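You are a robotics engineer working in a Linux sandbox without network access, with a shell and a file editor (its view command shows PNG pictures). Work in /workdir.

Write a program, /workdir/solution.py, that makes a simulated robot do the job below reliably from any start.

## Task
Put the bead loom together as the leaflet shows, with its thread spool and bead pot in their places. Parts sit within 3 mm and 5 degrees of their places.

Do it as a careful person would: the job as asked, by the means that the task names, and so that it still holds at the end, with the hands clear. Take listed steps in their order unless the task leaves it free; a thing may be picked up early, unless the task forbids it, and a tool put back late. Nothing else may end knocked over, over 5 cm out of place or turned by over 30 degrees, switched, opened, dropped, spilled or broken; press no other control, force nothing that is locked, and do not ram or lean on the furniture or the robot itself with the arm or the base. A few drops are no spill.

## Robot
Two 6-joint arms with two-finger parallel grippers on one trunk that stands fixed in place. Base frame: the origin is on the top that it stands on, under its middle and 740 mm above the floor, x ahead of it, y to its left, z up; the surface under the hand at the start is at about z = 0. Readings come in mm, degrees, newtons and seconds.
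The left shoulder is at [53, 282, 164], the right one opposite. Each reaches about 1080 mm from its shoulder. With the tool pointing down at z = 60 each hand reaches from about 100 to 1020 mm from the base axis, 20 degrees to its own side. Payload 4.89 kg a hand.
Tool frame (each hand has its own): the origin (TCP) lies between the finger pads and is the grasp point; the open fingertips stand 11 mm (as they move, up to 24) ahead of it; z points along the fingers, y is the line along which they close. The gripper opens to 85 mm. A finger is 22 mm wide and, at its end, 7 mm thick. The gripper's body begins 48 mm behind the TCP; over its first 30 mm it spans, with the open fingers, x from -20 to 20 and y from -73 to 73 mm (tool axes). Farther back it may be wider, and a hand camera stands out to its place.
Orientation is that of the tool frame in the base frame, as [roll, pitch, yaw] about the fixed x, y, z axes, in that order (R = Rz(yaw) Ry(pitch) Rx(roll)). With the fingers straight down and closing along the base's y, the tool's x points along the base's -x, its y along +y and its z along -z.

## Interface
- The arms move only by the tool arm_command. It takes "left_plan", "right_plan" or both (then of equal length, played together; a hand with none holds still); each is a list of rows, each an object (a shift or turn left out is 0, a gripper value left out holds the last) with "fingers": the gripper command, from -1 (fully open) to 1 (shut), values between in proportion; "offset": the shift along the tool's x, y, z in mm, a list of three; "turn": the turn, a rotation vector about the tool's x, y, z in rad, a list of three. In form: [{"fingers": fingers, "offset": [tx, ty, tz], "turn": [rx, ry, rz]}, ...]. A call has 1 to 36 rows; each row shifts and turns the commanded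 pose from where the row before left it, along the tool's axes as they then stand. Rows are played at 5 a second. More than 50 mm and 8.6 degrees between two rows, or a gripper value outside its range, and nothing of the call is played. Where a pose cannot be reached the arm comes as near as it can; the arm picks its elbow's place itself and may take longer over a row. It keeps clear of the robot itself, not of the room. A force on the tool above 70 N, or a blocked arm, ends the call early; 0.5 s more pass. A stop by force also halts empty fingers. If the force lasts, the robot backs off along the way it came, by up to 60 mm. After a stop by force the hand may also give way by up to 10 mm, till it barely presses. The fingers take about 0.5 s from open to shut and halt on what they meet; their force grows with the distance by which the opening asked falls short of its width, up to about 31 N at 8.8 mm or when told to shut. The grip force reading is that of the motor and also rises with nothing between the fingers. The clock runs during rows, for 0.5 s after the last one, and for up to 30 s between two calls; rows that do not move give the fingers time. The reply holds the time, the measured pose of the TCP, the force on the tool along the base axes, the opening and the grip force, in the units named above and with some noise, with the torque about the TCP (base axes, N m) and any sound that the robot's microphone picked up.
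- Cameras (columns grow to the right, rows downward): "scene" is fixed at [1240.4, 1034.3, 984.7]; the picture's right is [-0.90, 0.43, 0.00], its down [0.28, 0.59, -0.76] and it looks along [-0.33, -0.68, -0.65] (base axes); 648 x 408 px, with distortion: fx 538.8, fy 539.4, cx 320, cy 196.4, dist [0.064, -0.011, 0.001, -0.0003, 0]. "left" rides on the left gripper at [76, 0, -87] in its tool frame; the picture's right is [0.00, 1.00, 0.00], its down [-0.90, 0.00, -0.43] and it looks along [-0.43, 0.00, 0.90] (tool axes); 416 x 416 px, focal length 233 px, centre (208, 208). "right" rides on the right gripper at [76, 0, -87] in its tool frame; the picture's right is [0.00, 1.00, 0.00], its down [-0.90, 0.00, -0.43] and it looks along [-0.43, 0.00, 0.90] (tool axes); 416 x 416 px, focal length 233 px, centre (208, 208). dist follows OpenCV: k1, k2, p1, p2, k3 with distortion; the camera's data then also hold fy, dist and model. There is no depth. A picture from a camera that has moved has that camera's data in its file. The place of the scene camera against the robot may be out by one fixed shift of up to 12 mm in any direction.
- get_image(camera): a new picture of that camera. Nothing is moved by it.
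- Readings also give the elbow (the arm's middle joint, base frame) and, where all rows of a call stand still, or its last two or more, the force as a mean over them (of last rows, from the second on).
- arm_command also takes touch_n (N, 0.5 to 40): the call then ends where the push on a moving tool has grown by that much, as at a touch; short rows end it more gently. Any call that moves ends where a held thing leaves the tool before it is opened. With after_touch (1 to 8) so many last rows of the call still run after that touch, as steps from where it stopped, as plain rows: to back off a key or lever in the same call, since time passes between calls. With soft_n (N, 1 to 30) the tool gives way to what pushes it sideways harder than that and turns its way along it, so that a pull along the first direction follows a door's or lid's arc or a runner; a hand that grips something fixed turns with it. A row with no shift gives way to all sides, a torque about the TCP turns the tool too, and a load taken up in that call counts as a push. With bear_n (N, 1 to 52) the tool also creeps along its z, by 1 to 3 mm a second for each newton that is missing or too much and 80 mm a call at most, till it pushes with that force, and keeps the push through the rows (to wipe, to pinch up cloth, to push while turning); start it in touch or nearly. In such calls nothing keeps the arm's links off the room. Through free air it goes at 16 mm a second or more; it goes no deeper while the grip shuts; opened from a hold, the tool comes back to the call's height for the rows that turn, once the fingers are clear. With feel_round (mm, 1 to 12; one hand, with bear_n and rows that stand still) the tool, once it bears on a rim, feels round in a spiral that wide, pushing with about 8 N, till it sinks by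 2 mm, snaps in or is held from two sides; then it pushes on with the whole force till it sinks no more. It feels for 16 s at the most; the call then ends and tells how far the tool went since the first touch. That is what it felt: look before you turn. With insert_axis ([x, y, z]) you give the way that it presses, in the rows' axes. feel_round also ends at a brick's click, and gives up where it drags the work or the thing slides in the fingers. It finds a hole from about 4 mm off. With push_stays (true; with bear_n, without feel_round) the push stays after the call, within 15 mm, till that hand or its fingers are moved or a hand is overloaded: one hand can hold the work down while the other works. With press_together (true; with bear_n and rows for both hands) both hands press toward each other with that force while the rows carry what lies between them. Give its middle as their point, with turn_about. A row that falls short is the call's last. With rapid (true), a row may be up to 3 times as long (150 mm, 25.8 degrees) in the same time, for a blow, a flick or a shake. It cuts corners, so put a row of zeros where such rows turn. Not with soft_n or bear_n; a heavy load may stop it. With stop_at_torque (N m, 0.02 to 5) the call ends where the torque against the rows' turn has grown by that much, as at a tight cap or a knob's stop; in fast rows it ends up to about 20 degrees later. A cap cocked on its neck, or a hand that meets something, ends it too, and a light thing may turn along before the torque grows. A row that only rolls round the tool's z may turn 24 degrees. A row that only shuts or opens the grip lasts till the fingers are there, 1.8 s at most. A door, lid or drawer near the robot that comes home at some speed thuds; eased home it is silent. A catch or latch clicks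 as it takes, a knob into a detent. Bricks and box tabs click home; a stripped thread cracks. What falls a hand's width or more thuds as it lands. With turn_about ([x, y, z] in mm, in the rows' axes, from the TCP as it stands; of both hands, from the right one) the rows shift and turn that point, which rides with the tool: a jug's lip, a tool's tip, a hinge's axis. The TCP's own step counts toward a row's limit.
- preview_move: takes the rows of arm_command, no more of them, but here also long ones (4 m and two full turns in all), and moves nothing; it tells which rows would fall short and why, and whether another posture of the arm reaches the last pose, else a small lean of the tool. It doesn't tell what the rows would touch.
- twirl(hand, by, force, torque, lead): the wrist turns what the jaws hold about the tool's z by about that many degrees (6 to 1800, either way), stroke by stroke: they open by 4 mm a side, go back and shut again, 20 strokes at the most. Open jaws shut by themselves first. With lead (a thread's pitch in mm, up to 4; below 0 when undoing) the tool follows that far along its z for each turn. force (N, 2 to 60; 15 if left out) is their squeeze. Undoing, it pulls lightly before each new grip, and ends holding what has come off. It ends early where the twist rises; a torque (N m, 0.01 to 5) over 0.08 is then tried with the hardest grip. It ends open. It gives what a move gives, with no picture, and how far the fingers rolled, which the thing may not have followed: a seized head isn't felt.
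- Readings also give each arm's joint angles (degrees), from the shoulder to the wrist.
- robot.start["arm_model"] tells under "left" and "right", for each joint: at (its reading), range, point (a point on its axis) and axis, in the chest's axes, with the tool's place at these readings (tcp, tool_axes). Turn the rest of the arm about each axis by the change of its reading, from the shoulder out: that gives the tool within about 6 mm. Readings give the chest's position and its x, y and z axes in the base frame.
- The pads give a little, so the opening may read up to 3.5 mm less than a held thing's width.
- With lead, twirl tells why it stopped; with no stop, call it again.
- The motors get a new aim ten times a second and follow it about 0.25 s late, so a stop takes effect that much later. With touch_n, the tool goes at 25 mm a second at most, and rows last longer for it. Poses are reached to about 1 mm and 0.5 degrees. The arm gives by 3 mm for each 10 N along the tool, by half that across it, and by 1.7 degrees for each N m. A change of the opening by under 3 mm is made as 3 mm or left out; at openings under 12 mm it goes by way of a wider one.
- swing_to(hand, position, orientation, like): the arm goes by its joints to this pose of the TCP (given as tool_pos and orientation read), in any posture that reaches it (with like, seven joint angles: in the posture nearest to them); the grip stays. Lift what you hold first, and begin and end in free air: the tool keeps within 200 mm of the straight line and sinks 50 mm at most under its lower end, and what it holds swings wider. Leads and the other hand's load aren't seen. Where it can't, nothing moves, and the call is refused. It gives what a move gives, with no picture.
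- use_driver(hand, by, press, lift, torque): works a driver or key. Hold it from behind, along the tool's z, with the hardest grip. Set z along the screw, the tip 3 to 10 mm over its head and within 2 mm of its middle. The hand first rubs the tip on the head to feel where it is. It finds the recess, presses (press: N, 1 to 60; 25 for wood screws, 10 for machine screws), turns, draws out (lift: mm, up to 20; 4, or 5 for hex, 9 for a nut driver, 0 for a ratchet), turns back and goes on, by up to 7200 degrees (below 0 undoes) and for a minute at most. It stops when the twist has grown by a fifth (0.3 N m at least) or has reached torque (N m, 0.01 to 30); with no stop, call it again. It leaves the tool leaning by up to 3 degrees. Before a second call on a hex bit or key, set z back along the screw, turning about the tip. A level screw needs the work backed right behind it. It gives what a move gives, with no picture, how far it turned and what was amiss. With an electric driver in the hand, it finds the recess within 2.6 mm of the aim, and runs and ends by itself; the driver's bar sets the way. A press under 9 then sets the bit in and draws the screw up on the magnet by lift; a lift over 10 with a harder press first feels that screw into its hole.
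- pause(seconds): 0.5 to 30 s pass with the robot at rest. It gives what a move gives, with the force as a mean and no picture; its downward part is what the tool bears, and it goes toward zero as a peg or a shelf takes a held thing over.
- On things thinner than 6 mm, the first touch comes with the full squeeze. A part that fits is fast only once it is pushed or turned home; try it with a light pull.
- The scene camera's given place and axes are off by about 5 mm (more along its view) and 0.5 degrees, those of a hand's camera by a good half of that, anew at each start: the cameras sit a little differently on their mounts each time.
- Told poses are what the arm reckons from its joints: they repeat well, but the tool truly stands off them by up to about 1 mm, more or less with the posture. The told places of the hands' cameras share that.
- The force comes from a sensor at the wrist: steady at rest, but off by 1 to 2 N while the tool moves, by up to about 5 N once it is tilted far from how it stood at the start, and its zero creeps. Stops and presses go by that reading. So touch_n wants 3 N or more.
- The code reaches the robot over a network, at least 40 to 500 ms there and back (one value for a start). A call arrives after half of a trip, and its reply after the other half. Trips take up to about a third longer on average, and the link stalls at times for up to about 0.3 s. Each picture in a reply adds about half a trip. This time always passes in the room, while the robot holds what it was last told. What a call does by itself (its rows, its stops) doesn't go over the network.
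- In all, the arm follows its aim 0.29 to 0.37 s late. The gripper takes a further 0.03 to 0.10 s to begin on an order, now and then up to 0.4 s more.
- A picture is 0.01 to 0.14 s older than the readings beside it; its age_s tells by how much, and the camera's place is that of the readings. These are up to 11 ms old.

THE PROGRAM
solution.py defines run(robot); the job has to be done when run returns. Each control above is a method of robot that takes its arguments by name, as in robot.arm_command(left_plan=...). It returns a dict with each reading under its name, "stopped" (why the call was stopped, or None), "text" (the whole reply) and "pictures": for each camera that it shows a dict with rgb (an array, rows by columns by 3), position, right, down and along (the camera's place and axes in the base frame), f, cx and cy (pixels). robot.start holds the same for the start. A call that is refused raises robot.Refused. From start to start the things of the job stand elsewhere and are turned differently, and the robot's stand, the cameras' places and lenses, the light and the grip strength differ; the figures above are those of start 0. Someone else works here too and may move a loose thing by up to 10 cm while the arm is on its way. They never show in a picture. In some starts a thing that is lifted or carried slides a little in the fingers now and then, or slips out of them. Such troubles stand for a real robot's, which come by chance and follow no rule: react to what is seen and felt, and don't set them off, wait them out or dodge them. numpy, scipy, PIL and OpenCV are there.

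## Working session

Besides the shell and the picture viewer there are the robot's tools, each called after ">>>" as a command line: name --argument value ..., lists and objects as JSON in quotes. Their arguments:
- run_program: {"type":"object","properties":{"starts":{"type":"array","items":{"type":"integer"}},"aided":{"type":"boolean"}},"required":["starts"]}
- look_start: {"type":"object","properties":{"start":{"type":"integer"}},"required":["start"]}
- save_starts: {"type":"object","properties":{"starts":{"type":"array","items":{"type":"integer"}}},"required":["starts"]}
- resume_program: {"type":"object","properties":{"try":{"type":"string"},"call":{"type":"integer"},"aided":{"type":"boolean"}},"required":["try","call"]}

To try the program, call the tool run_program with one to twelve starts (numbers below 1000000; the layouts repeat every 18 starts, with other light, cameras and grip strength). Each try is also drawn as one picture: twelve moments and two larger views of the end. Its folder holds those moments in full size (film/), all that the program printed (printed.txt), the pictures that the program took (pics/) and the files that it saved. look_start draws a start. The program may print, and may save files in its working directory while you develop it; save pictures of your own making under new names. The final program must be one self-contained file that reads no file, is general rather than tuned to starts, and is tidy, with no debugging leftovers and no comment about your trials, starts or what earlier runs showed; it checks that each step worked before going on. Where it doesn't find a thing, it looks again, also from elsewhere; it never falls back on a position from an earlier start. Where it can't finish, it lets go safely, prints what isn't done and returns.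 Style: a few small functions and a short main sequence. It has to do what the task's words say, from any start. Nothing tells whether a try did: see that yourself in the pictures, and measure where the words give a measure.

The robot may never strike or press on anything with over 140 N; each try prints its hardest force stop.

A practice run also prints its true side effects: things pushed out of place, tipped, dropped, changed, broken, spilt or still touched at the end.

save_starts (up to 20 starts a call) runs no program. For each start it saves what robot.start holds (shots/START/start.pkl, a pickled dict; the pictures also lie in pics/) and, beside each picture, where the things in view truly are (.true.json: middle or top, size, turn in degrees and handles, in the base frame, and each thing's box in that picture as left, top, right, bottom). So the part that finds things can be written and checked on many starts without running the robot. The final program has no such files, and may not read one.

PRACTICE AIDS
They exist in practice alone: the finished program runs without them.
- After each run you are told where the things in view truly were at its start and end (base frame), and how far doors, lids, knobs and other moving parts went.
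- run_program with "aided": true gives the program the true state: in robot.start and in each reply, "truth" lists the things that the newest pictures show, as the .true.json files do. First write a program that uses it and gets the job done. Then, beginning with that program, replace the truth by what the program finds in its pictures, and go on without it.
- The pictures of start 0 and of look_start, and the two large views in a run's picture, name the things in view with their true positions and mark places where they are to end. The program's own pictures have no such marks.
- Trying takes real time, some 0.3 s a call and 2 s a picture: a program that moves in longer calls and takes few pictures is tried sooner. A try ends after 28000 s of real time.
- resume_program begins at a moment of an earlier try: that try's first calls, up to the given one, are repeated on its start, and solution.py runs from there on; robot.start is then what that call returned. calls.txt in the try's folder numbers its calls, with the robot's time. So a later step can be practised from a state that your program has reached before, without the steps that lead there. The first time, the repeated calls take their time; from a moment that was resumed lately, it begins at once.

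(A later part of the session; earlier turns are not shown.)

```bash
cd /workdir; wc src/*.py dev/*.py; cat src/a_geo.py src/b_kit.py
```

```text
   178    920   7166 src/a_geo.py
    93    618   4531 src/b_kit.py
    70    607   4020 src/c_arm.py
   404   2598  21109 src/d_see.py
   225   1295  10455 src/e_plan.py
    81    431   3941 src/f_hand.py
    40    145   2517 dev/c1.py
    35     92   1588 dev/cover.py
    19     77   1055 dev/data.py
    28     78   1622 dev/dry.py
    33    133   1729 dev/f1.py
    30    110   1505 dev/f2.py
    35    150   2010 dev/f3.py
    32    125   1414 dev/f4.py
    53    108   2496 dev/k0.py
    29     77   1421 dev/k1.py
    28     74   1457 dev/lib.py
    90    252   6231 dev/measure.py
    42    161   2063 dev/p1.py
    11     43    543 dev/pics.py
    13     29    793 dev/rect.py
    11     31    562 dev/sheet.py
    30     73   1661 dev/t1.py
    44     56   2204 dev/x1.py
    44     75   2282 dev/x2.py
    53     78   3004 dev/x3.py
    31     90   1528 dev/x4.py
    43    105   1880 dev/x5.py
   150    403   8401 dev/y1.py
    84    228   4295 dev/y2.py
  2059   9262 105483 total
"""Puts the bead loom together: side plates, then spool and bead pot, then rollers and warp bars.

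Things are found by fitting their known shapes to the pictures. Every grip is chosen so that the
arm clears the room both where it takes a part and where it sets it down.
Lengths are in mm, angles in degrees, poses are 4 x 4 matrices in the robot's base frame.
"""
from dataclasses import dataclass, field
from functools import cached_property, lru_cache
from itertools import product

import cv2
import numpy as np
from scipy import ndimage
from scipy.spatial.transform import Rotation


# ---------------------------------------------------------------- poses

UP = np.array([0.0, 0.0, 1.0])


def shift(x=0.0, y=0.0, z=0.0):
    pose = np.eye(4)
    pose[:3, 3] = x, y, z
    return pose


def turn(axes, *angles):
    """A turn about the fixed axes named, in that order."""
    pose = np.eye(4)
    pose[:3, :3] = Rotation.from_euler(axes, angles, degrees=True).as_matrix()
    return pose


def inverse(pose):
    return np.linalg.inv(pose)


def carry(pose, points):
    """Points given in the frame of a pose (or of many poses), in the frame around it."""
    return points @ np.swapaxes(pose[..., :3, :3], -1, -2) + pose[..., None, :3, 3]


def unit(vectors):
    return vectors / np.maximum(np.linalg.norm(vectors, axis=-1, keepdims=True), 1e-9)


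def dot(a, b):
    return (a * b).sum(-1)


def radial(angle):
    """Level unit vectors at these angles (rad)."""
    return np.stack([np.cos(angle), np.sin(angle), np.zeros_like(angle)], -1)


def step_pose(steps):
    """The pose for each step: a shift and a rotation vector (rad), six numbers in all."""
    poses = np.tile(np.eye(4), steps.shape[:-1] + (1, 1))
    poses[..., :3, :3] = Rotation.from_rotvec(steps[..., 3:].reshape(-1, 3)).as_matrix().reshape(steps.shape[:-1] + (3, 3))
    poses[..., :3, 3] = steps[..., :3]
    return poses


def step_between(start, end):
    """The shift and rotation vector (rad) that lead from one pose to another, in the first one's axes."""
    relative = inverse(start) @ end
    return np.r_[relative[:3, 3], Rotation.from_matrix(relative[:3, :3]).as_rotvec()]


def moved(pose, by):
    """A pose shifted along the base axes."""
    return shift(*by) @ pose


# ---------------------------------------------------------------- shapes

BOX_CORNERS = np.array(list(product((-1, 1), repeat=3)))
DRUM_CORNERS = np.vstack([radial(np.arange(16) * np.pi / 8) + side * UP for side in (-1, 1)])


@dataclass
class Solid:
    """A box, or a cylinder about its own z, of one colour."""
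    colour: str
    pose: np.ndarray
    half: np.ndarray
    round: bool = False

    def distance(self, points):
        """How far points lie outside it; below zero inside."""
        away = np.abs((points - self.pose[:3, 3]) @ self.pose[:3, :3])
        if self.round:
            away = np.stack([np.hypot(away[:, 0], away[:, 1]), away[:, 2]], 1)
        away = away - self.half[-away.shape[1]:]
        return np.linalg.norm(np.maximum(away, 0), axis=1) + np.minimum(away.max(1), 0)

    def hit(self, eye, rays):
        """How far each ray runs to it (inf if it misses), and along which axis the face it meets lies."""
        eye, rays = (eye - self.pose[:3, 3]) @ self.pose[:3, :3], rays @ self.pose[:3, :3] + 1e-9
        middle, spread = -eye / rays, self.half / np.abs(rays)
        if self.round:
            flat = (rays[:, :2] ** 2).sum(1)
            nearest = -(rays[:, :2] @ eye[:2]) / flat
            square = nearest ** 2 - (eye[:2] @ eye[:2] - self.half[0] ** 2) / flat
            middle[:, :2] = nearest[:, None]
            spread[:, :2] = np.where(square > 0, np.sqrt(np.abs(square)), -1)[:, None]
        enter, leave = (middle - spread).max(1), (middle + spread).min(1)
        return np.where((enter < leave) & (enter > 0), enter, np.inf), (middle - spread).argmax(1)

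    def edges(self, eye, spacing):
        """Points on its edges and on its outline as seen from eye, and the edge's direction at each."""
        points, directions, lines = [], [], []
        if self.round:
            radius = self.half[0]
            count = int(np.clip(2 * np.pi * radius / spacing, 12, 60))
            rim = radial(np.linspace(0, 2 * np.pi, count, endpoint=False))
            points += [radius * rim + side * self.half * UP for side in (-1, 1)]
            directions += [np.cross(UP, rim)] * 2
            x, y, _ = (eye - self.pose[:3, 3]) @ self.pose[:3, :3]
            grazing = np.arccos(min(1, radius / np.hypot(x, y)))
            lines = [(radius * radial(np.arctan2(y, x) + side * grazing), 2) for side in (-1, 1)]
        else:
            for axis, a, b in product(range(3), (-1, 1), (-1, 1)):
                lines.append((np.roll([0, a, b], axis) * self.half, axis))
        for middle, axis in lines:
            count = int(np.clip(2 * self.half[axis] / spacing, 1, 40))
            along = np.eye(3)[axis]
            points.append(middle + np.outer((2 * np.arange(count) + 1) / count - 1, along * self.half))
            directions.append(np.tile(along, (count, 1)))
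        return carry(self.pose, np.vstack(points)), np.vstack(directions) @ self.pose[:3, :3].T

    def corners(self):
        """Points whose hull is its shape."""
        return carry(self.pose, (DRUM_CORNERS if self.round else BOX_CORNERS) * self.half)

    def balls(self):
        """Balls that fill it: their centres, with the radius as a fourth column."""
        radius = self.half.min()
        ticks = [np.linspace(-free, free, int(np.ceil(free / radius - 0.1)) + 1) for free in self.half - radius]
        centres = carry(self.pose, np.stack(np.meshgrid(*ticks), -1).reshape(-1, 3))
        return np.c_[centres, np.full(len(centres), radius)]

    def at(self, pose, grown=0.0):
        return Solid(self.colour, pose @ self.pose, self.half + grown, self.round)


def box(colour, xs, ys, zs):
    ends = np.sort(np.array([xs, ys, zs], float), axis=1)
    return Solid(colour, shift(*ends.mean(1)), np.diff(ends)[:, 0] / 2)


def drum(colour, diameter, zs, x=0.0):
    return Solid(colour, shift(x, 0, np.mean(zs)), np.array([diameter, diameter, np.ptp(zs)]) / 2, True)


def slab(colour, xs, start, end, thickness):
    """A box that slants from one point to another, each given by its y and z."""
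    (y0, z0), (y1, z1) = start, end
    pose = shift(np.mean(xs), (y0 + y1) / 2, (z0 + z1) / 2) @ turn("x", np.degrees(np.arctan2(z1 - z0, y1 - y0)))
    return Solid(colour, pose, np.array([np.ptp(xs), np.hypot(y1 - y0, z1 - z0), thickness]) / 2)


def corners_of(solids):
    return np.vstack([solid.corners() for solid in solids])


def bounding_box(solids):
    points = corners_of(solids)
    return box("", *np.stack([points.min(0), points.max(0)], 1))


def cast(solids, eye, points):
    """For the line of sight through each point: how far it runs, the solid it meets and which face."""
    rays = unit(points - eye)
    runs, faces = np.array([solid.hit(eye, rays) for solid in solids]).transpose(1, 0, 2)
    first, each = runs.argmin(0), np.arange(len(rays))
    return runs[first, each], np.where(np.isfinite(runs.min(0)), first, -1), faces[first, each]


# ---------------------------------------------------------------- the kit

BASE_TOP, SLOT_X, SLOT_Y, SLOT_FLOOR = 20.0, 112.0, 42.0, 8.0
PEG_X, PEG_TOP, WELL_X, WELL_FLOOR = -36.0, 52.0, 36.0, 12.0
RACK_X, RACK_FLOOR = (-69, -23, 23, 69), 5.0
LOW_NOTCH, HIGH_NOTCH = (-14.0, 44.0), (16.5, 71.5)      # middle and floor, from a plate's foot


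def rod(body, diameter, axle, cap, cap_diameter):
    ends = [solid for side in (-1, 1) for solid in (drum("brass", axle, (side * 34.6, side * 50)),
                                                    drum(cap, cap_diameter, (side * 50, side * 58.8)))]
    return [drum(body, diameter, (-34.6, 34.6))] + ends


def comb(*teeth):
    return [box("teal", (left, right), (-6, 6), (0, top)) for left, right, top in teeth]


SHAPES = {
    "base": [box("wood", (-155, 155), (-64, 64), (0, BASE_TOP)), drum("brass", 5, (BASE_TOP, PEG_TOP), PEG_X),
             drum("well", 41.7, (BASE_TOP - 1, BASE_TOP + 0.01), WELL_X)]
            + [box("slot", (x - 30.4, x + 30.4), (y - 6.4, y + 6.4), (BASE_TOP - 1, BASE_TOP + 0.01))
               for x in (-SLOT_X, SLOT_X) for y in (-SLOT_Y, SLOT_Y)],
    "plate": comb((-30, -18.7, 55), (-18.7, -9.2, 44), (-9.2, 4, 55), (4, 12.8, 82), (12.8, 20.4, 71.5), (20.4, 30, 82)),
    "roller": rod("wood", 22, 8, "red", 23),
    "bar": rod("steel", 12, 6, "brass", 10),
    "spool": [drum("purple", 30, (3, 35)), drum("white", 32, (0, 3)), drum("white", 32, (35, 38))],
    "pot": [drum("orange", 40, (27, 35)), drum("glass", 38, (0, 27))],
    "stand": [box("walnut", (-92, 92), (-42, 42), (0, 15))],
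    "rest": [box("walnut", (-94, 94), (-50, 50), (0, 5))]
            + [box("walnut", (x - 9, x + 9), (y - 4, y + 4), (5, 24)) for x in RACK_X for y in (-42, 42)],
    "leaflet": [slab("card", (-210, 210), (-96.5, 0), (55, 265), 3), box("card", (-210, 210), (-96.5, 96.5), (0, 3))]
               + [slab("unknown", (x - 2, x + 2), (70, -9), (-10, 160), 40) for x in (-126, 126)],
}
BOUNDS = {kind: bounding_box(solids) for kind, solids in SHAPES.items()} | {"base": box("", (-155, 155), (-64, 64), (0, 92))}
STOCK = {"leaflet": 2, "base": 1, "rest": 1, "stand": 1, "plate": 4, "spool": 1, "pot": 1, "roller": 2, "bar": 2}


@dataclass(eq=False)
class Thing:
    kind: str
    pose: np.ndarray
    parts: list = field(default_factory=list)      # the things that sit in it, with their poses in its frame

    def solids(self):
        solids = SHAPES[self.kind] + [solid for part in self.parts for solid in part.solids()]
        return [solid.at(self.pose) for solid in solids]

    @property
    def middle(self):
        return (self.pose @ BOUNDS[self.kind].pose)[:3, 3]


def mismatch(kind, pose, other):
    """How many mm and degrees lie between two poses of a thing, leaving aside turns that don't show."""
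    away = np.linalg.norm(Thing(kind, pose).middle - Thing(kind, other).middle)
    cosines = np.diag(pose[:3, :3].T @ other[:3, :3])
    cosine = {"pot": cosines[2], "plate": (cosines.sum() - 1) / 2, "base": cosines[0], "leaflet": cosines[0],
              "rest": abs(cosines[0]), "stand": abs(cosines[0])}.get(kind, abs(cosines[2]))
    return away, np.degrees(np.arccos(np.clip(cosine, -1, 1)))


def resting(kind, *attitudes):
    """Poses of a thing that lies on the table, turned in these ways."""
    return np.array([shift(0, 0, -corners_of(Thing(kind, pose).solids())[:, 2].min()) @ pose for pose in attitudes])


ATTITUDES = {kind: np.eye(4)[None] for kind in SHAPES} | {
    "plate": resting("plate", np.eye(4), turn("x", 90), turn("x", -90), turn("y", 90), turn("y", -90)),
    "roller": resting("roller", turn("x", 90)), "bar": resting("bar", turn("x", 90)),
    "spool": resting("spool", np.eye(4), turn("x", 90)),
    "pot": resting("pot", np.eye(4), turn("x", 90), turn("x", 180))}


def slot_pose(end, side):
    """A plate's place in the base's frame: tall side towards the middle."""
    return shift(end * SLOT_X, side * SLOT_Y, SLOT_FLOOR) @ turn("z", 90 + 90 * end)


def notch_pose(end, notch, axle):
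    """A rod's place in the base's frame: across the two plates at one end."""
    return shift(end * (SLOT_X - notch[0]), 0, SLOT_FLOOR + notch[1] + axle / 2) @ turn("x", 90)


PLACES = {      # in the leaflet's order
    "plate": [slot_pose(end, side) for end in (-1, 1) for side in (-1, 1)],
    "spool": [shift(PEG_X, 0, BASE_TOP)],
    "pot": [shift(WELL_X, 0, WELL_FLOOR)],
    "roller": [notch_pose(end, LOW_NOTCH, 8) for end in (-1, 1)],
    "bar": [notch_pose(end, HIGH_NOTCH, 6) for end in (-1, 1)],
}
```

```bash
cd /workdir; cat src/c_arm.py src/d_see.py
```

```text
# ---------------------------------------------------------------- the arms

SIDES = {"left": np.array([1.0, -1.0, 1.0]), "right": np.ones(3)}     # the left arm mirrors the right
SHOULDER = np.array([60.0, -420.0, 164.0])
UPPER_ARM, FOREARM, SIDE_STEP, WRIST, HAND = 425.0, 392.0, 134.0, 100.0, 242.0
JOINT_LOW = np.array([-165, -90, 14, -60, 15, -168])
JOINT_HIGH = np.array([165, 107, 158, 267, 165, 168])
DOWN = turn("y", 180)


def joints_for(side, tools, leeway=0.0):
    """The six joint angles for each tool pose, elbow up; NaN where a pose is out of reach."""
    x, z, place = (tools[..., :3, column] * SIDES[side] for column in (0, 2, 3))
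    centre = place - SHOULDER - HAND * z
    with np.errstate(invalid="ignore"):
        swing = (np.arctan2(centre[..., 1], centre[..., 0])
                 - np.arcsin(SIDE_STEP / np.hypot(centre[..., 0], centre[..., 1])))
        along, across = radial(swing), radial(swing + np.pi / 2)
        link = unit(np.cross(z, across))
        out, high = dot(centre - WRIST * link, along), (centre - WRIST * link)[..., 2]
        elbow = np.arccos((out ** 2 + high ** 2 - UPPER_ARM ** 2 - FOREARM ** 2) / (2 * UPPER_ARM * FOREARM))
        lift = np.arctan2(out, high) - np.arctan2(FOREARM * np.sin(elbow), UPPER_ARM + FOREARM * np.cos(elbow))
        bend = lift + elbow + np.arctan2(link[..., 2], dot(link, along))
        roll = np.arctan2(dot(np.cross(x, link), z), -dot(link, x))
        joints = np.degrees(np.stack([swing, lift, elbow, bend, np.arccos(dot(z, across)), roll], -1))
    allowed = ((joints >= JOINT_LOW - leeway) & (joints <= JOINT_HIGH + leeway)).all(-1, keepdims=True)
    return np.where(allowed, joints, np.nan)


def arm_at(side, joints):
    """The tool poses for these joint angles, and the corners of the arm from shoulder to gripper."""
    swing, lift, elbow, bend, lean, roll = np.moveaxis(np.radians(joints), -1, 0)[..., None]
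    along, across = radial(swing[..., 0]), radial(swing[..., 0] + np.pi / 2)
    upper = UPPER_ARM * (np.sin(lift) * along + np.cos(lift) * UP)
    lower = upper + FOREARM * (np.sin(lift + elbow) * along + np.cos(lift + elbow) * UP)
    link = np.cos(bend - lift - elbow) * along + np.sin(bend - lift - elbow) * UP
    z = np.cos(lean) * across - np.sin(lean) * np.cross(link, across)
    x = -np.cos(roll) * link - np.sin(roll) * np.cross(z, link)
    wrist = lower + SIDE_STEP * across
    centre = wrist + WRIST * link
    corners = np.stack([138 * across, upper + 138 * across, upper, lower - 15 * across, wrist + 10 * across,
                        wrist - 20 * link, centre, centre - 20 * z, centre + 110 * z], -2)
    x, z, place = x * SIDES[side], z * SIDES[side], (centre + HAND * z + SHOULDER) * SIDES[side]
    tools = np.tile(np.eye(4), x.shape[:-1] + (1, 1))
    tools[..., :3, :] = np.stack([x, np.cross(z, x), z, place], -1)
    return tools, (corners + SHOULDER) * SIDES[side]


def tip_ahead(gap):
    """How far the fingertips stand ahead of the TCP at this opening."""
    return np.sqrt(57.5 ** 2 - (gap / 2 - 5.7) ** 2) - 33.0


def finger_solids(gap):
    """Pads and links of both fingers in the tool's frame."""
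    y, z = gap / 2, tip_ahead(gap)
    crank = (np.interp(gap, (0, 45, 85), (55, 63, 64)), np.interp(gap, (0, 45, 85), (-62, -73, -85)))
    finger = [box("unknown", (-11, 11), (y, y + 7), (z - 38, z)),
              box("unknown", (-7, 7), (y + 7, y + 13), (z - 38, z - 6)),
              slab("unknown", (-13.5, 13.5), (y + 3, z - 42), (y + 31, z - 53), 12),
              slab("unknown", (-19, 19), (11, -80), (y + 9, z - 40), 12),
              slab("unknown", (-17.5, 17.5), (y + 23, z - 48), (crank[0] + 3, crank[1] - 3), 12)]
    return finger + [solid.at(turn("z", 180)) for solid in finger]


PALM = [box("unknown", (-15, 15), (-22, 22), (-70, -48)), box("unknown", (-20, 20), (-43, 43), (-102, -66)),
        drum("unknown", 76, (-160, -102))]
CAMERA_HOUSINGS = [box("unknown", (62, 94), (-22, 22), (-115, -81)), box("unknown", (-57, -30), (-18, 18), (-120, -81))]


# ---------------------------------------------------------------- pictures

COLOURS = {      # red, green and blue, then how far hue and brightness may stray (as logarithms)
    "table": ((160, 160, 160), 0.035, 0.75), "card": ((172, 164, 155), 0.035, 0.9),
    "white": ((215, 207, 199), 0.08, 0.3), "steel": ((110, 110, 110), 0.06, 0.9),
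    "wood": ((186, 144, 99), 0.1, 0.45), "well": ((167, 129, 90), 0.1, 0.5),
    "slot": ((90, 66, 45), 0.14, 0.55), "walnut": ((82, 60, 45), 0.13, 0.5),
    "teal": ((34, 88, 86), 0.45, 0.9), "red": ((140, 43, 41), 0.38, 0.8),
    "brass": ((150, 112, 45), 0.3, 0.9), "orange": ((216, 120, 54), 0.22, 0.6),
    "purple": ((70, 40, 94), 0.4, 0.8), "glass": ((92, 61, 49), 0.24, 0.6),
    "floor": ((140, 113, 91), 0.11, 0.9), "unknown": ((160, 160, 160), 1e-3, 1e-3)}
OPPONENT = np.array([[1, -1, 0], [0.5, 0.5, -1], [0.12, 0.12, 0.12]], np.float32)
GAMMA = 2.2


def hues_of(rgb):
    """Two numbers that shade leaves unchanged, and the brightness."""
    return np.log(np.float32(rgb) + 8) @ np.float32([[1, 0, 1 / 3], [-1, 1, 1 / 3], [0, -1, 1 / 3]])


COLOUR_INDEX = {name: index for index, name in enumerate(COLOURS)}
COLOUR_HUES = hues_of([rgb for rgb, _, _ in COLOURS.values()])
COLOUR_SPANS = np.float32([(hue, hue, brightness) for _, hue, brightness in COLOURS.values()])


def likeness(hues, index):
    """From 0 to 1: how well the hues fit the colour, or the colours, with this index."""
    off = (hues - COLOUR_HUES[index]) / COLOUR_SPANS[index]
    return 1 / (1 + np.einsum("...i,...i", off, off) ** 2)


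def commonest_grey(views):
    """The colour that most of the pale parts of these views have, which is the table's."""
    rgb = np.vstack([cv2.resize(view.rgb, (80, 80), interpolation=cv2.INTER_AREA).reshape(-1, 3) for view in views])
    rgb = rgb[(rgb.min(1) > 70) & (rgb.max(1) < 252)]
    hues = hues_of(rgb)[:, :2]
    alike = np.abs(hues[::50, None] - hues).max(2) < 0.015
    return np.median(rgb[alike[alike.sum(1).argmax()]], axis=0)


class Camera:
    """What has been learnt about a hand's camera: how it sits on its mount and how it renders the table."""

    def __init__(self):
        self.mount, self.grey = np.eye(4), None


class View:
    """A picture, with the place that it was taken from and the parts of the gripper that it shows."""

    def __init__(self, picture, camera, gripper):
        self.camera, self.gripper = camera, gripper
        self.given = shift(*picture["position"])
        axes = np.stack([picture["right"], picture["down"], picture["along"]], 1)
        self.given[:3, :3] = Rotation.from_matrix(axes).as_matrix()
        self.nudge = np.eye(4)
        self.lens = np.array([[picture["f"], 0, picture["cx"] - 0.5], [0, picture["f"], picture["cy"] - 0.5], [0, 0, 1]])
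        self.rgb = picture["rgb"]
        self.size = np.array(self.rgb.shape[1::-1])

    @cached_property
    def hues(self):
        return hues_of(cv2.GaussianBlur(self.rgb * (160 / self.camera.grey), (0, 0), 0.7))

    @cached_property
    def tones(self):
        """The picture in linear light, where blur shifts no edge."""
        return np.float32(self.rgb / self.camera.grey) ** GAMMA @ OPPONENT.T

    @property
    def pose(self):
        return self.given @ self.camera.mount @ self.nudge

    @property
    def eye(self):
        return self.pose[:3, 3]

    def project(self, points):
        local = carry(inverse(self.pose), points)
        return (local @ self.lens[:2].T / np.maximum(local[..., 2:], 1e-3)).clip(-3e3, 3e3)

    def shows(self, pixels, margin=2):
        return ((pixels > margin) & (pixels < self.size - 1 - margin)).all(-1)

    def ground(self):
        """Where each pixel's line of sight meets the table's plane."""
        pixels = np.stack(np.meshgrid(*map(np.arange, self.size), [1]), -1)[:, :, 0]
        rays = np.float32(pixels) @ np.float32(self.pose[:3, :3] @ inverse(self.lens)).T
        return self.eye - rays * self.eye[2] / np.minimum(rays[..., 2:], -1e-3)

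    def likeness(self, colour):
        return likeness(self.hues, COLOUR_INDEX[colour])

    def unexplained(self, things):
        """Which pixels show neither the gripper nor one of these things."""
        expected = np.full(self.size[::-1], COLOUR_INDEX["unknown"], np.uint8)
        covered = np.zeros_like(expected)
        solids = [solid for thing in things for solid in thing.solids()]
        for solid in sorted(solids, key=lambda solid: solid.corners()[:, 2].max()) + self.gripper:
            corners = solid.corners()
            if carry(inverse(self.pose), corners)[:, 2].min() > 5:
                outline = cv2.convexHull(np.int32(self.project(corners).round()))
                image, value = (covered, 1) if solid.colour in ("card", "unknown") else (expected, COLOUR_INDEX[solid.colour])
                cv2.fillConvexPoly(image, outline, value)
                cv2.polylines(image, [outline], True, value, 3)
        return (likeness(self.hues, expected) < 0.3) & (covered == 0)


def sample(image, pixels):
    pixels = np.float32(pixels)
    return cv2.remap(image, pixels[..., 0], pixels[..., 1], cv2.INTER_CUBIC, borderMode=cv2.BORDER_REPLICATE)


# ---------------------------------------------------------------- fitting shapes by their edges

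def leeway(shifts, turns, frame=np.eye(4)):
    """How far a pose may be off, along and about a frame's axes: a matrix that turns six unit errors into a step."""
    return np.kron(np.eye(2), frame[:3, :3]) * np.r_[shifts, np.radians(turns)]


ON_TABLE = leeway((8, 8, 0), (0, 0, 5))
ANYWHERE = leeway((8, 8, 4), (4, 4, 5))
ARM_ERROR = leeway((0.5, 0.5, 0.5), (0.1, 0.1, 0.1))
MOUNT_ERROR = leeway((3, 3, 3), (0.3, 0.3, 0.3))


def nudged(kind, poses, steps):
    """Poses of a thing after steps along and about the base axes, taken at its middle."""
    middles = poses @ BOUNDS[kind].pose[:, 3]
    motions = step_pose(steps)
    motions[..., :3, 3] += middles[..., :3] - (motions[..., :3, :3] @ middles[..., :3, None])[..., 0]
    return motions @ poses


@dataclass
class Edges:
    """Points on a thing's edges that a view should show, and what should lie on their two sides."""
    points: np.ndarray       # in the thing's frame
    directions: np.ndarray
    contrast: np.ndarray     # the expected change of tone across the edge; zero where only the shading changes

    @property
    def trust(self):
        return np.where(self.contrast.any(1), 1, 0.4)


def in_line(thing, other, eye):
    """Whether two things may overlap as seen from eye."""
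    towards = np.array([each.middle - eye for each in (thing, other)])
    radii = np.array([np.linalg.norm(BOUNDS[each.kind].half) for each in (thing, other)])
    spans = np.arcsin(np.minimum(radii / np.linalg.norm(towards, axis=1), 1))
    return dot(*unit(towards)) > np.cos(spans.sum())


def visible_edges(thing, view, things):
    own, eye, focus = thing.solids(), view.eye, view.lens[0, 0]
    others = [other for other in things if other is not thing and in_line(thing, other, eye)]
    solids = own + [solid for other in others for solid in other.solids()] + view.gripper
    spacing = 3 * np.linalg.norm(thing.middle - eye) / focus
    points, directions = map(np.vstack, zip(*[solid.edges(eye, spacing) for solid in own if solid.colour != "unknown"]))
    keep = view.shows(view.project(points), 6) & (np.linalg.norm(np.cross(directions, unit(points - eye)), axis=1) > 0.25)
    if keep.any():
        keep[keep] = cast(solids, eye, points[keep])[0] > np.linalg.norm(points[keep] - eye, axis=1) - 0.4
    if not keep.any():
        return None
    points, directions = points[keep], directions[keep]
    across = unit(np.cross(points - eye, directions)) * np.linalg.norm(points - eye, axis=1, keepdims=True) / focus
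    beside = points + np.array([-2.2, -0.6, 0.6, 2.2])[:, None, None] * across
    _, met, faces = (found.reshape(4, -1) for found in cast(solids, eye, beside.reshape(-1, 3)))
    colours = [solid.colour for solid in solids] + ["table"]
    names, tones = np.array(colours)[met], np.array([COLOURS[name][0] for name in colours])[met] @ OPPONENT.T
    clean = (names[0] == names[1]) & (names[2] == names[3]) & (faces[0] == faces[1]) & (faces[2] == faces[3])
    keep = clean & ((names[1] != names[2]) | (faces[1] != faces[2])) & (names != "unknown").all(0)
    contrast = tones[2] - tones[1]
    contrast[np.linalg.norm(contrast, axis=1) < 25] = 0
    if keep.any():
        return Edges(carry(inverse(thing.pose), points[keep]), directions[keep] @ thing.pose[:3, :3], contrast[keep])


def match_edges(edges, pose, view, reach):
    """Looks across each edge for its step in the picture.

    Gives the points, the way across in pixels per mm, how far off the step lies in pixels, and its weight.
    """
    points, directions = carry(pose, edges.points), edges.directions @ pose[:3, :3].T
    pixels = view.project(points)
    slopes = np.stack([view.project(points + 0.1 * axis) - pixels for axis in np.eye(3)], -1) / 0.1
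    along = unit(np.einsum("nij,nj->ni", slopes, directions))
    normal = along[:, ::-1] * [-1, 1]
    offsets = np.arange(-reach - 1, reach + 1.01, 0.5)
    lines = pixels[:, None] + offsets[:, None] * normal[:, None]
    profile = sum(sample(view.tones, lines + side * along[:, None]) for side in (-1, 0, 1)) / 3
    gain = 160 / GAMMA / np.clip(profile[..., 2].mean(1) / 0.36, 0.03, None) ** (1 - 1 / GAMMA)
    change, offsets = (profile[:, 2:] - profile[:, :-2]) * gain[:, None, None], offsets[1:-1]
    known = edges.contrast.any(1)
    strength = np.where(known[:, None], dot(change, unit(edges.contrast)[:, None]), np.linalg.norm(change, axis=2))
    before, here, after = strength[:, :-2], strength[:, 1:-1], strength[:, 2:]
    peaks = np.where((here >= before) & (here > after), np.maximum(here, 0), 0)
    best = np.arange(len(points)), (peaks * np.exp(-0.7 * (offsets[1:-1] / reach) ** 2)).argmax(1)
    bulge = np.maximum(2 * here[best] - before[best] - after[best], 1e-6)
    off = offsets[1:-1][best[1]] + np.clip(0.25 * (after[best] - before[best]) / bulge, -0.25, 0.25)
    weight = np.clip((peaks[best] - 2) / 8, 0, 1) * edges.trust * view.shows(pixels)
    return points, np.einsum("nij,ni->nj", slopes, normal), off, weight


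def motion_terms(points, pull, frame):
    """How a small step of a frame, in its own axes, moves points along pull."""
    axes = frame[:3, :3]
    return np.hstack([pull @ axes, np.cross(points - frame[:3, 3], pull) @ axes])


def fit(leeways, views, things, calibrate=False):
    """Moves things, each within its leeway, till their edges lie on those in the views.

    Tells for each what share of its edges was found. With calibrate, the cameras' mounts are corrected too.
    """
    cameras = {view.camera: MOUNT_ERROR for view in views if calibrate}
    free = {**leeways, **{view: ARM_ERROR for view in views}, **cameras}
    columns = {key: slice(6 * index, 6 * index + 6) for index, key in enumerate(free)}
    total = np.zeros(6 * len(free))
    for view in views:
        view.nudge = np.eye(4)
    for stage, reach in enumerate((5, 4, 3, 2.5, 2.5, 2.5)):
        if stage in (0, 3):
            edges = {(thing, view): visible_edges(thing, view, things) for thing in leeways for view in views}
        normal, right = np.eye(len(total)), -total
        tally = {thing: np.array([0.0, 4.0]) for thing in leeways}
        for (thing, view), seen in edges.items():
            if seen is None:
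                continue
            points, pull, off, weight = match_edges(seen, thing.pose, view, reach)
            tally[thing] += weight @ (np.abs(off) < 1.3), seen.trust.sum()
            terms = np.zeros((len(points), len(total)))
            terms[:, columns[thing]] = motion_terms(points, pull, shift(*thing.middle)) @ free[thing]
            for key in (view, view.camera) if calibrate else (view,):
                terms[:, columns[key]] = -motion_terms(points, pull, view.pose) @ free[key]
            weight = weight / (1 + (off / (0.3 * reach)) ** 2)
            normal += terms.T * weight @ terms
            right += terms.T * weight @ off
        change = np.linalg.solve(normal, right)
        total += change
        for thing in leeways:
            thing.pose = nudged(thing.kind, thing.pose, free[thing] @ change[columns[thing]])
        for view in views:
            view.nudge = view.nudge @ step_pose(ARM_ERROR @ change[columns[view]])
        for camera in cameras:
            camera.mount = camera.mount @ step_pose(MOUNT_ERROR @ change[columns[camera]])
    return {thing: found / expected for thing, (found, expected) in tally.items()}


# ---------------------------------------------------------------- the table

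CELL = 5.0
CELLS = np.stack(np.meshgrid(np.arange(140, 1200, CELL), np.arange(-900, 900, CELL), [0.0], indexing="ij"), -1)[:, :, 0]
KIT_BEYOND = 420.0       # the kit lies on the far part of the table


def colour_map(colours, views, things):
    """For each cell of the table's plane, the share of views that show one of the colours there; NaN if none shows it."""
    votes, counts = np.zeros((2,) + CELLS.shape[:2])
    for view in views:
        pixels = view.project(CELLS)
        x, y = np.int32(pixels.round().clip(0, view.size - 1)).transpose(2, 0, 1)
        shown = view.shows(pixels) & view.unexplained(things)[y, x]
        votes += shown & (np.max([view.likeness(colour) for colour in colours], 0)[y, x] > 0.4)
        counts += shown
    return votes / np.where(counts > 0, counts, np.nan)


def largest_patch(mask):
    labels = ndimage.label(mask)[0]
    return labels == 1 + np.bincount(labels.ravel(), minlength=2)[1:].argmax()


def bare_table(views, things):
    """Which cells lie on the table, and which of them hold nothing but these things."""
    shares = colour_map(["table", "card"], views, things)
    pale = largest_patch(ndimage.binary_opening(shares > 0.4, iterations=3))
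    top = cv2.fillConvexPoly(np.uint8(pale), cv2.convexHull(cv2.findNonZero(np.uint8(pale))), 1) > 0
    bare = largest_patch(ndimage.binary_opening(top & ~(shares < 0.5), iterations=3))
    return top, ndimage.binary_closing(bare, iterations=4)


def look_up(cells, points):
    """What a map of the cells holds at these points."""
    index = np.int32(((points[..., :2] - CELLS[0, 0, :2]) / CELL).round().clip(0, np.array(cells.shape) - 1))
    return cells[index[..., 0], index[..., 1]]


# ---------------------------------------------------------------- finding things by their colours

HALO = 5.0
FOUND = 0.5      # the share of its edges that a thing has to show


@lru_cache(None)
def speckles(kind):
    """Points scattered over a thing's surface, small pieces getting more than their share; their normals and colours."""
    chance, solids = np.random.default_rng(0), SHAPES[kind]
    shares = np.sqrt([(solid.colour != "unknown") * solid.half @ np.roll(solid.half, 1) for solid in solids])
    found = []
    for solid, count in zip(solids, np.int32(220 * shares / shares.sum())):
        points = carry(solid.pose, chance.uniform(-1, 1, (count, 3)) * solid.half)
        depths = solid.distance(points)
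        normals = unit(np.stack([solid.distance(points + 1e-3 * axis) - depths for axis in np.eye(3)], 1))
        points -= depths[:, None] * normals
        bare = np.all([other.distance(points) > 0.005 for other in solids if other is not solid] + [depths < np.inf], 0)
        found.append(np.c_[points, normals, np.full(count, COLOUR_INDEX[solid.colour])][bare])
    found = np.vstack(found)
    return found[:, :3], found[:, 3:6], np.int32(found[:, 6])


class Search:
    """Judges poses of one kind of thing by the colours that views show where known things don't explain them."""

    def __init__(self, kind, views, things, area=None):
        self.kind, self.views, self.chance = kind, views, np.random.default_rng(len(things))
        self.points, self.normals, colours = speckles(kind)
        colours, self.layers = np.unique(colours, return_inverse=True)
        self.open = [view.unexplained(things) & (area is None or look_up(area, view.ground())) for view in views]
        self.votes = [np.stack([likeness(view.hues, index) for index in colours]) - view.likeness("table")
                      for view in views]

    def scores(self, poses):
        """High where a thing's own colours lie on it and not beside it, below zero where it would cover bare table."""
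        points = np.vstack([self.points, self.points + HALO * self.normals])
        points = np.float32(np.c_[points, np.ones(len(points))].T)
        total, weights = 0, 0.1 * len(self.points)
        for view, is_open, votes in zip(self.views, self.open, self.votes):
            local = inverse(view.pose) @ poses
            x, y, depth = (np.float32(view.lens @ local[:, :3]) @ points).reshape(len(poses), 3, 2, -1).transpose(1, 2, 0, 3)
            x, y = (np.int32((value / np.maximum(depth, 1)).clip(0, limit - 1) + 0.5) for value, limit in zip((x, y), view.size))
            shown = (x > 0) & (x < view.size[0] - 1) & (y > 0) & (y < view.size[1] - 1) & (depth > 1) & is_open[y, x]
            towards = unit(np.einsum("nij,ni->nj", local[:, :3, :3], -(local @ BOUNDS[self.kind].pose[:, 3])[:, :3]))
            weight = np.maximum(np.float32(towards) @ np.float32(self.normals.T), 0) * shown.all(0)
            on, beside = votes[self.layers, y, x]
            total, weights = total + dot(weight, on - 0.5 * np.maximum(beside, 0)), weights + weight.sum(1)
        return total / weights

    def guesses(self, count):
        """Poses at rest that put some point of the thing on some pixel of its colour."""
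        poses, grounds = [np.zeros((0, 4, 4))], [view.ground() for view in self.views]
        for layer in set(self.layers):
            spots = [ground[is_open & (votes[layer] > 0.5)] for ground, is_open, votes in zip(grounds, self.open, self.votes)]
            sights = np.vstack([np.c_[each, view.eye - each] for each, view in zip(spots, self.views)])
            share = int(count * np.mean(self.layers == layer)) if len(sights) else 0
            spots, rays = np.hsplit(self.chance.choice(sights, share), 2)
            spins = step_pose(np.outer(self.chance.uniform(0, 2 * np.pi, share), np.r_[0, 0, 0, UP]))
            batch = spins @ self.chance.choice(ATTITUDES[self.kind], share)
            if self.kind in PLACES:
                batch[:, 2, 3] += self.chance.choice([0, 0, 0, 6, 6, 12, 20, 20, 45, 75], share)
            points = carry(batch, self.chance.choice(self.points[self.layers == layer], share)[:, None])[:, 0]
            batch[:, :3, 3] += spots + rays * points[:, 2:] / rays[:, 2:] - points
            poses.append(batch)
        return np.vstack(poses)

    def climb(self, poses, spread):
        """The best pose that random steps find near each of these, and its score."""
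        for scale in np.geomspace(1.5, 0.15, 10):
            steps = scale * self.chance.normal(size=(len(poses), 28, 6)) * (self.chance.random((len(poses), 28, 6)) < 0.6)
            steps[:, 0] = 0
            trials = nudged(self.kind, poses[:, None], steps @ spread.T)
            scores = self.scores(trials.reshape(-1, 4, 4)).reshape(trials.shape[:2])
            poses = trials[np.arange(len(poses)), scores.argmax(1)]
        return poses, scores.max(1)


def best_fit(kind, poses, spread, views, things, parts=()):
    """Fits a thing from each of these poses; gives the one that fits best and the share of its edges found."""
    trials = [Thing(kind, pose, list(parts)) for pose in poses]
    shares = [fit({trial: spread}, views, things)[trial] for trial in trials]
    note("  trials", kind, np.round(shares, 2))
    return trials[np.argmax(shares)], max(shares)


def find(kind, views, things, area):
    """A thing of this kind that the views show in the area beside the known ones, or None."""
    search = Search(kind, views, things, area)
    poses = search.guesses(6000)
    if not len(poses):
        return None
    spread = ANYWHERE if kind in PLACES else ON_TABLE
    wide = spread * ([max(1, BOUNDS[kind].half.max() / 50)] * 3 + [2] * 3)
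    poses, scores = search.climb(poses[np.argsort(-search.scores(poses))[:24]], wide)
    starts = []
    for pose in poses[np.argsort(-scores)][:(scores > 0.5 * scores.max()).sum()]:
        if len(starts) < 4 and all(max(mismatch(kind, pose, start)) > 12 for start in starts):
            starts.append(pose)
    if kind in ("base", "plate"):
        starts += [pose @ turn("z", 180) for pose in starts]
    thing, share = best_fit(kind, starts, spread, views, things) if starts else (None, 0)
    return thing if share > FOUND else None


def locate(thing, spread, views, things):
    """Corrects the pose of a thing that lies about where it is expected; tells whether it is there."""
    others = [other for other in things if other is not thing]
    poses, scores = Search(thing.kind, views, others).climb(np.tile(thing.pose, (4, 1, 1)), spread)
    found, share = best_fit(thing.kind, [thing.pose, poses[scores.argmax()]], spread, views, others, thing.parts)
    if share > FOUND:
        thing.pose = found.pose
    return share > FOUND
```

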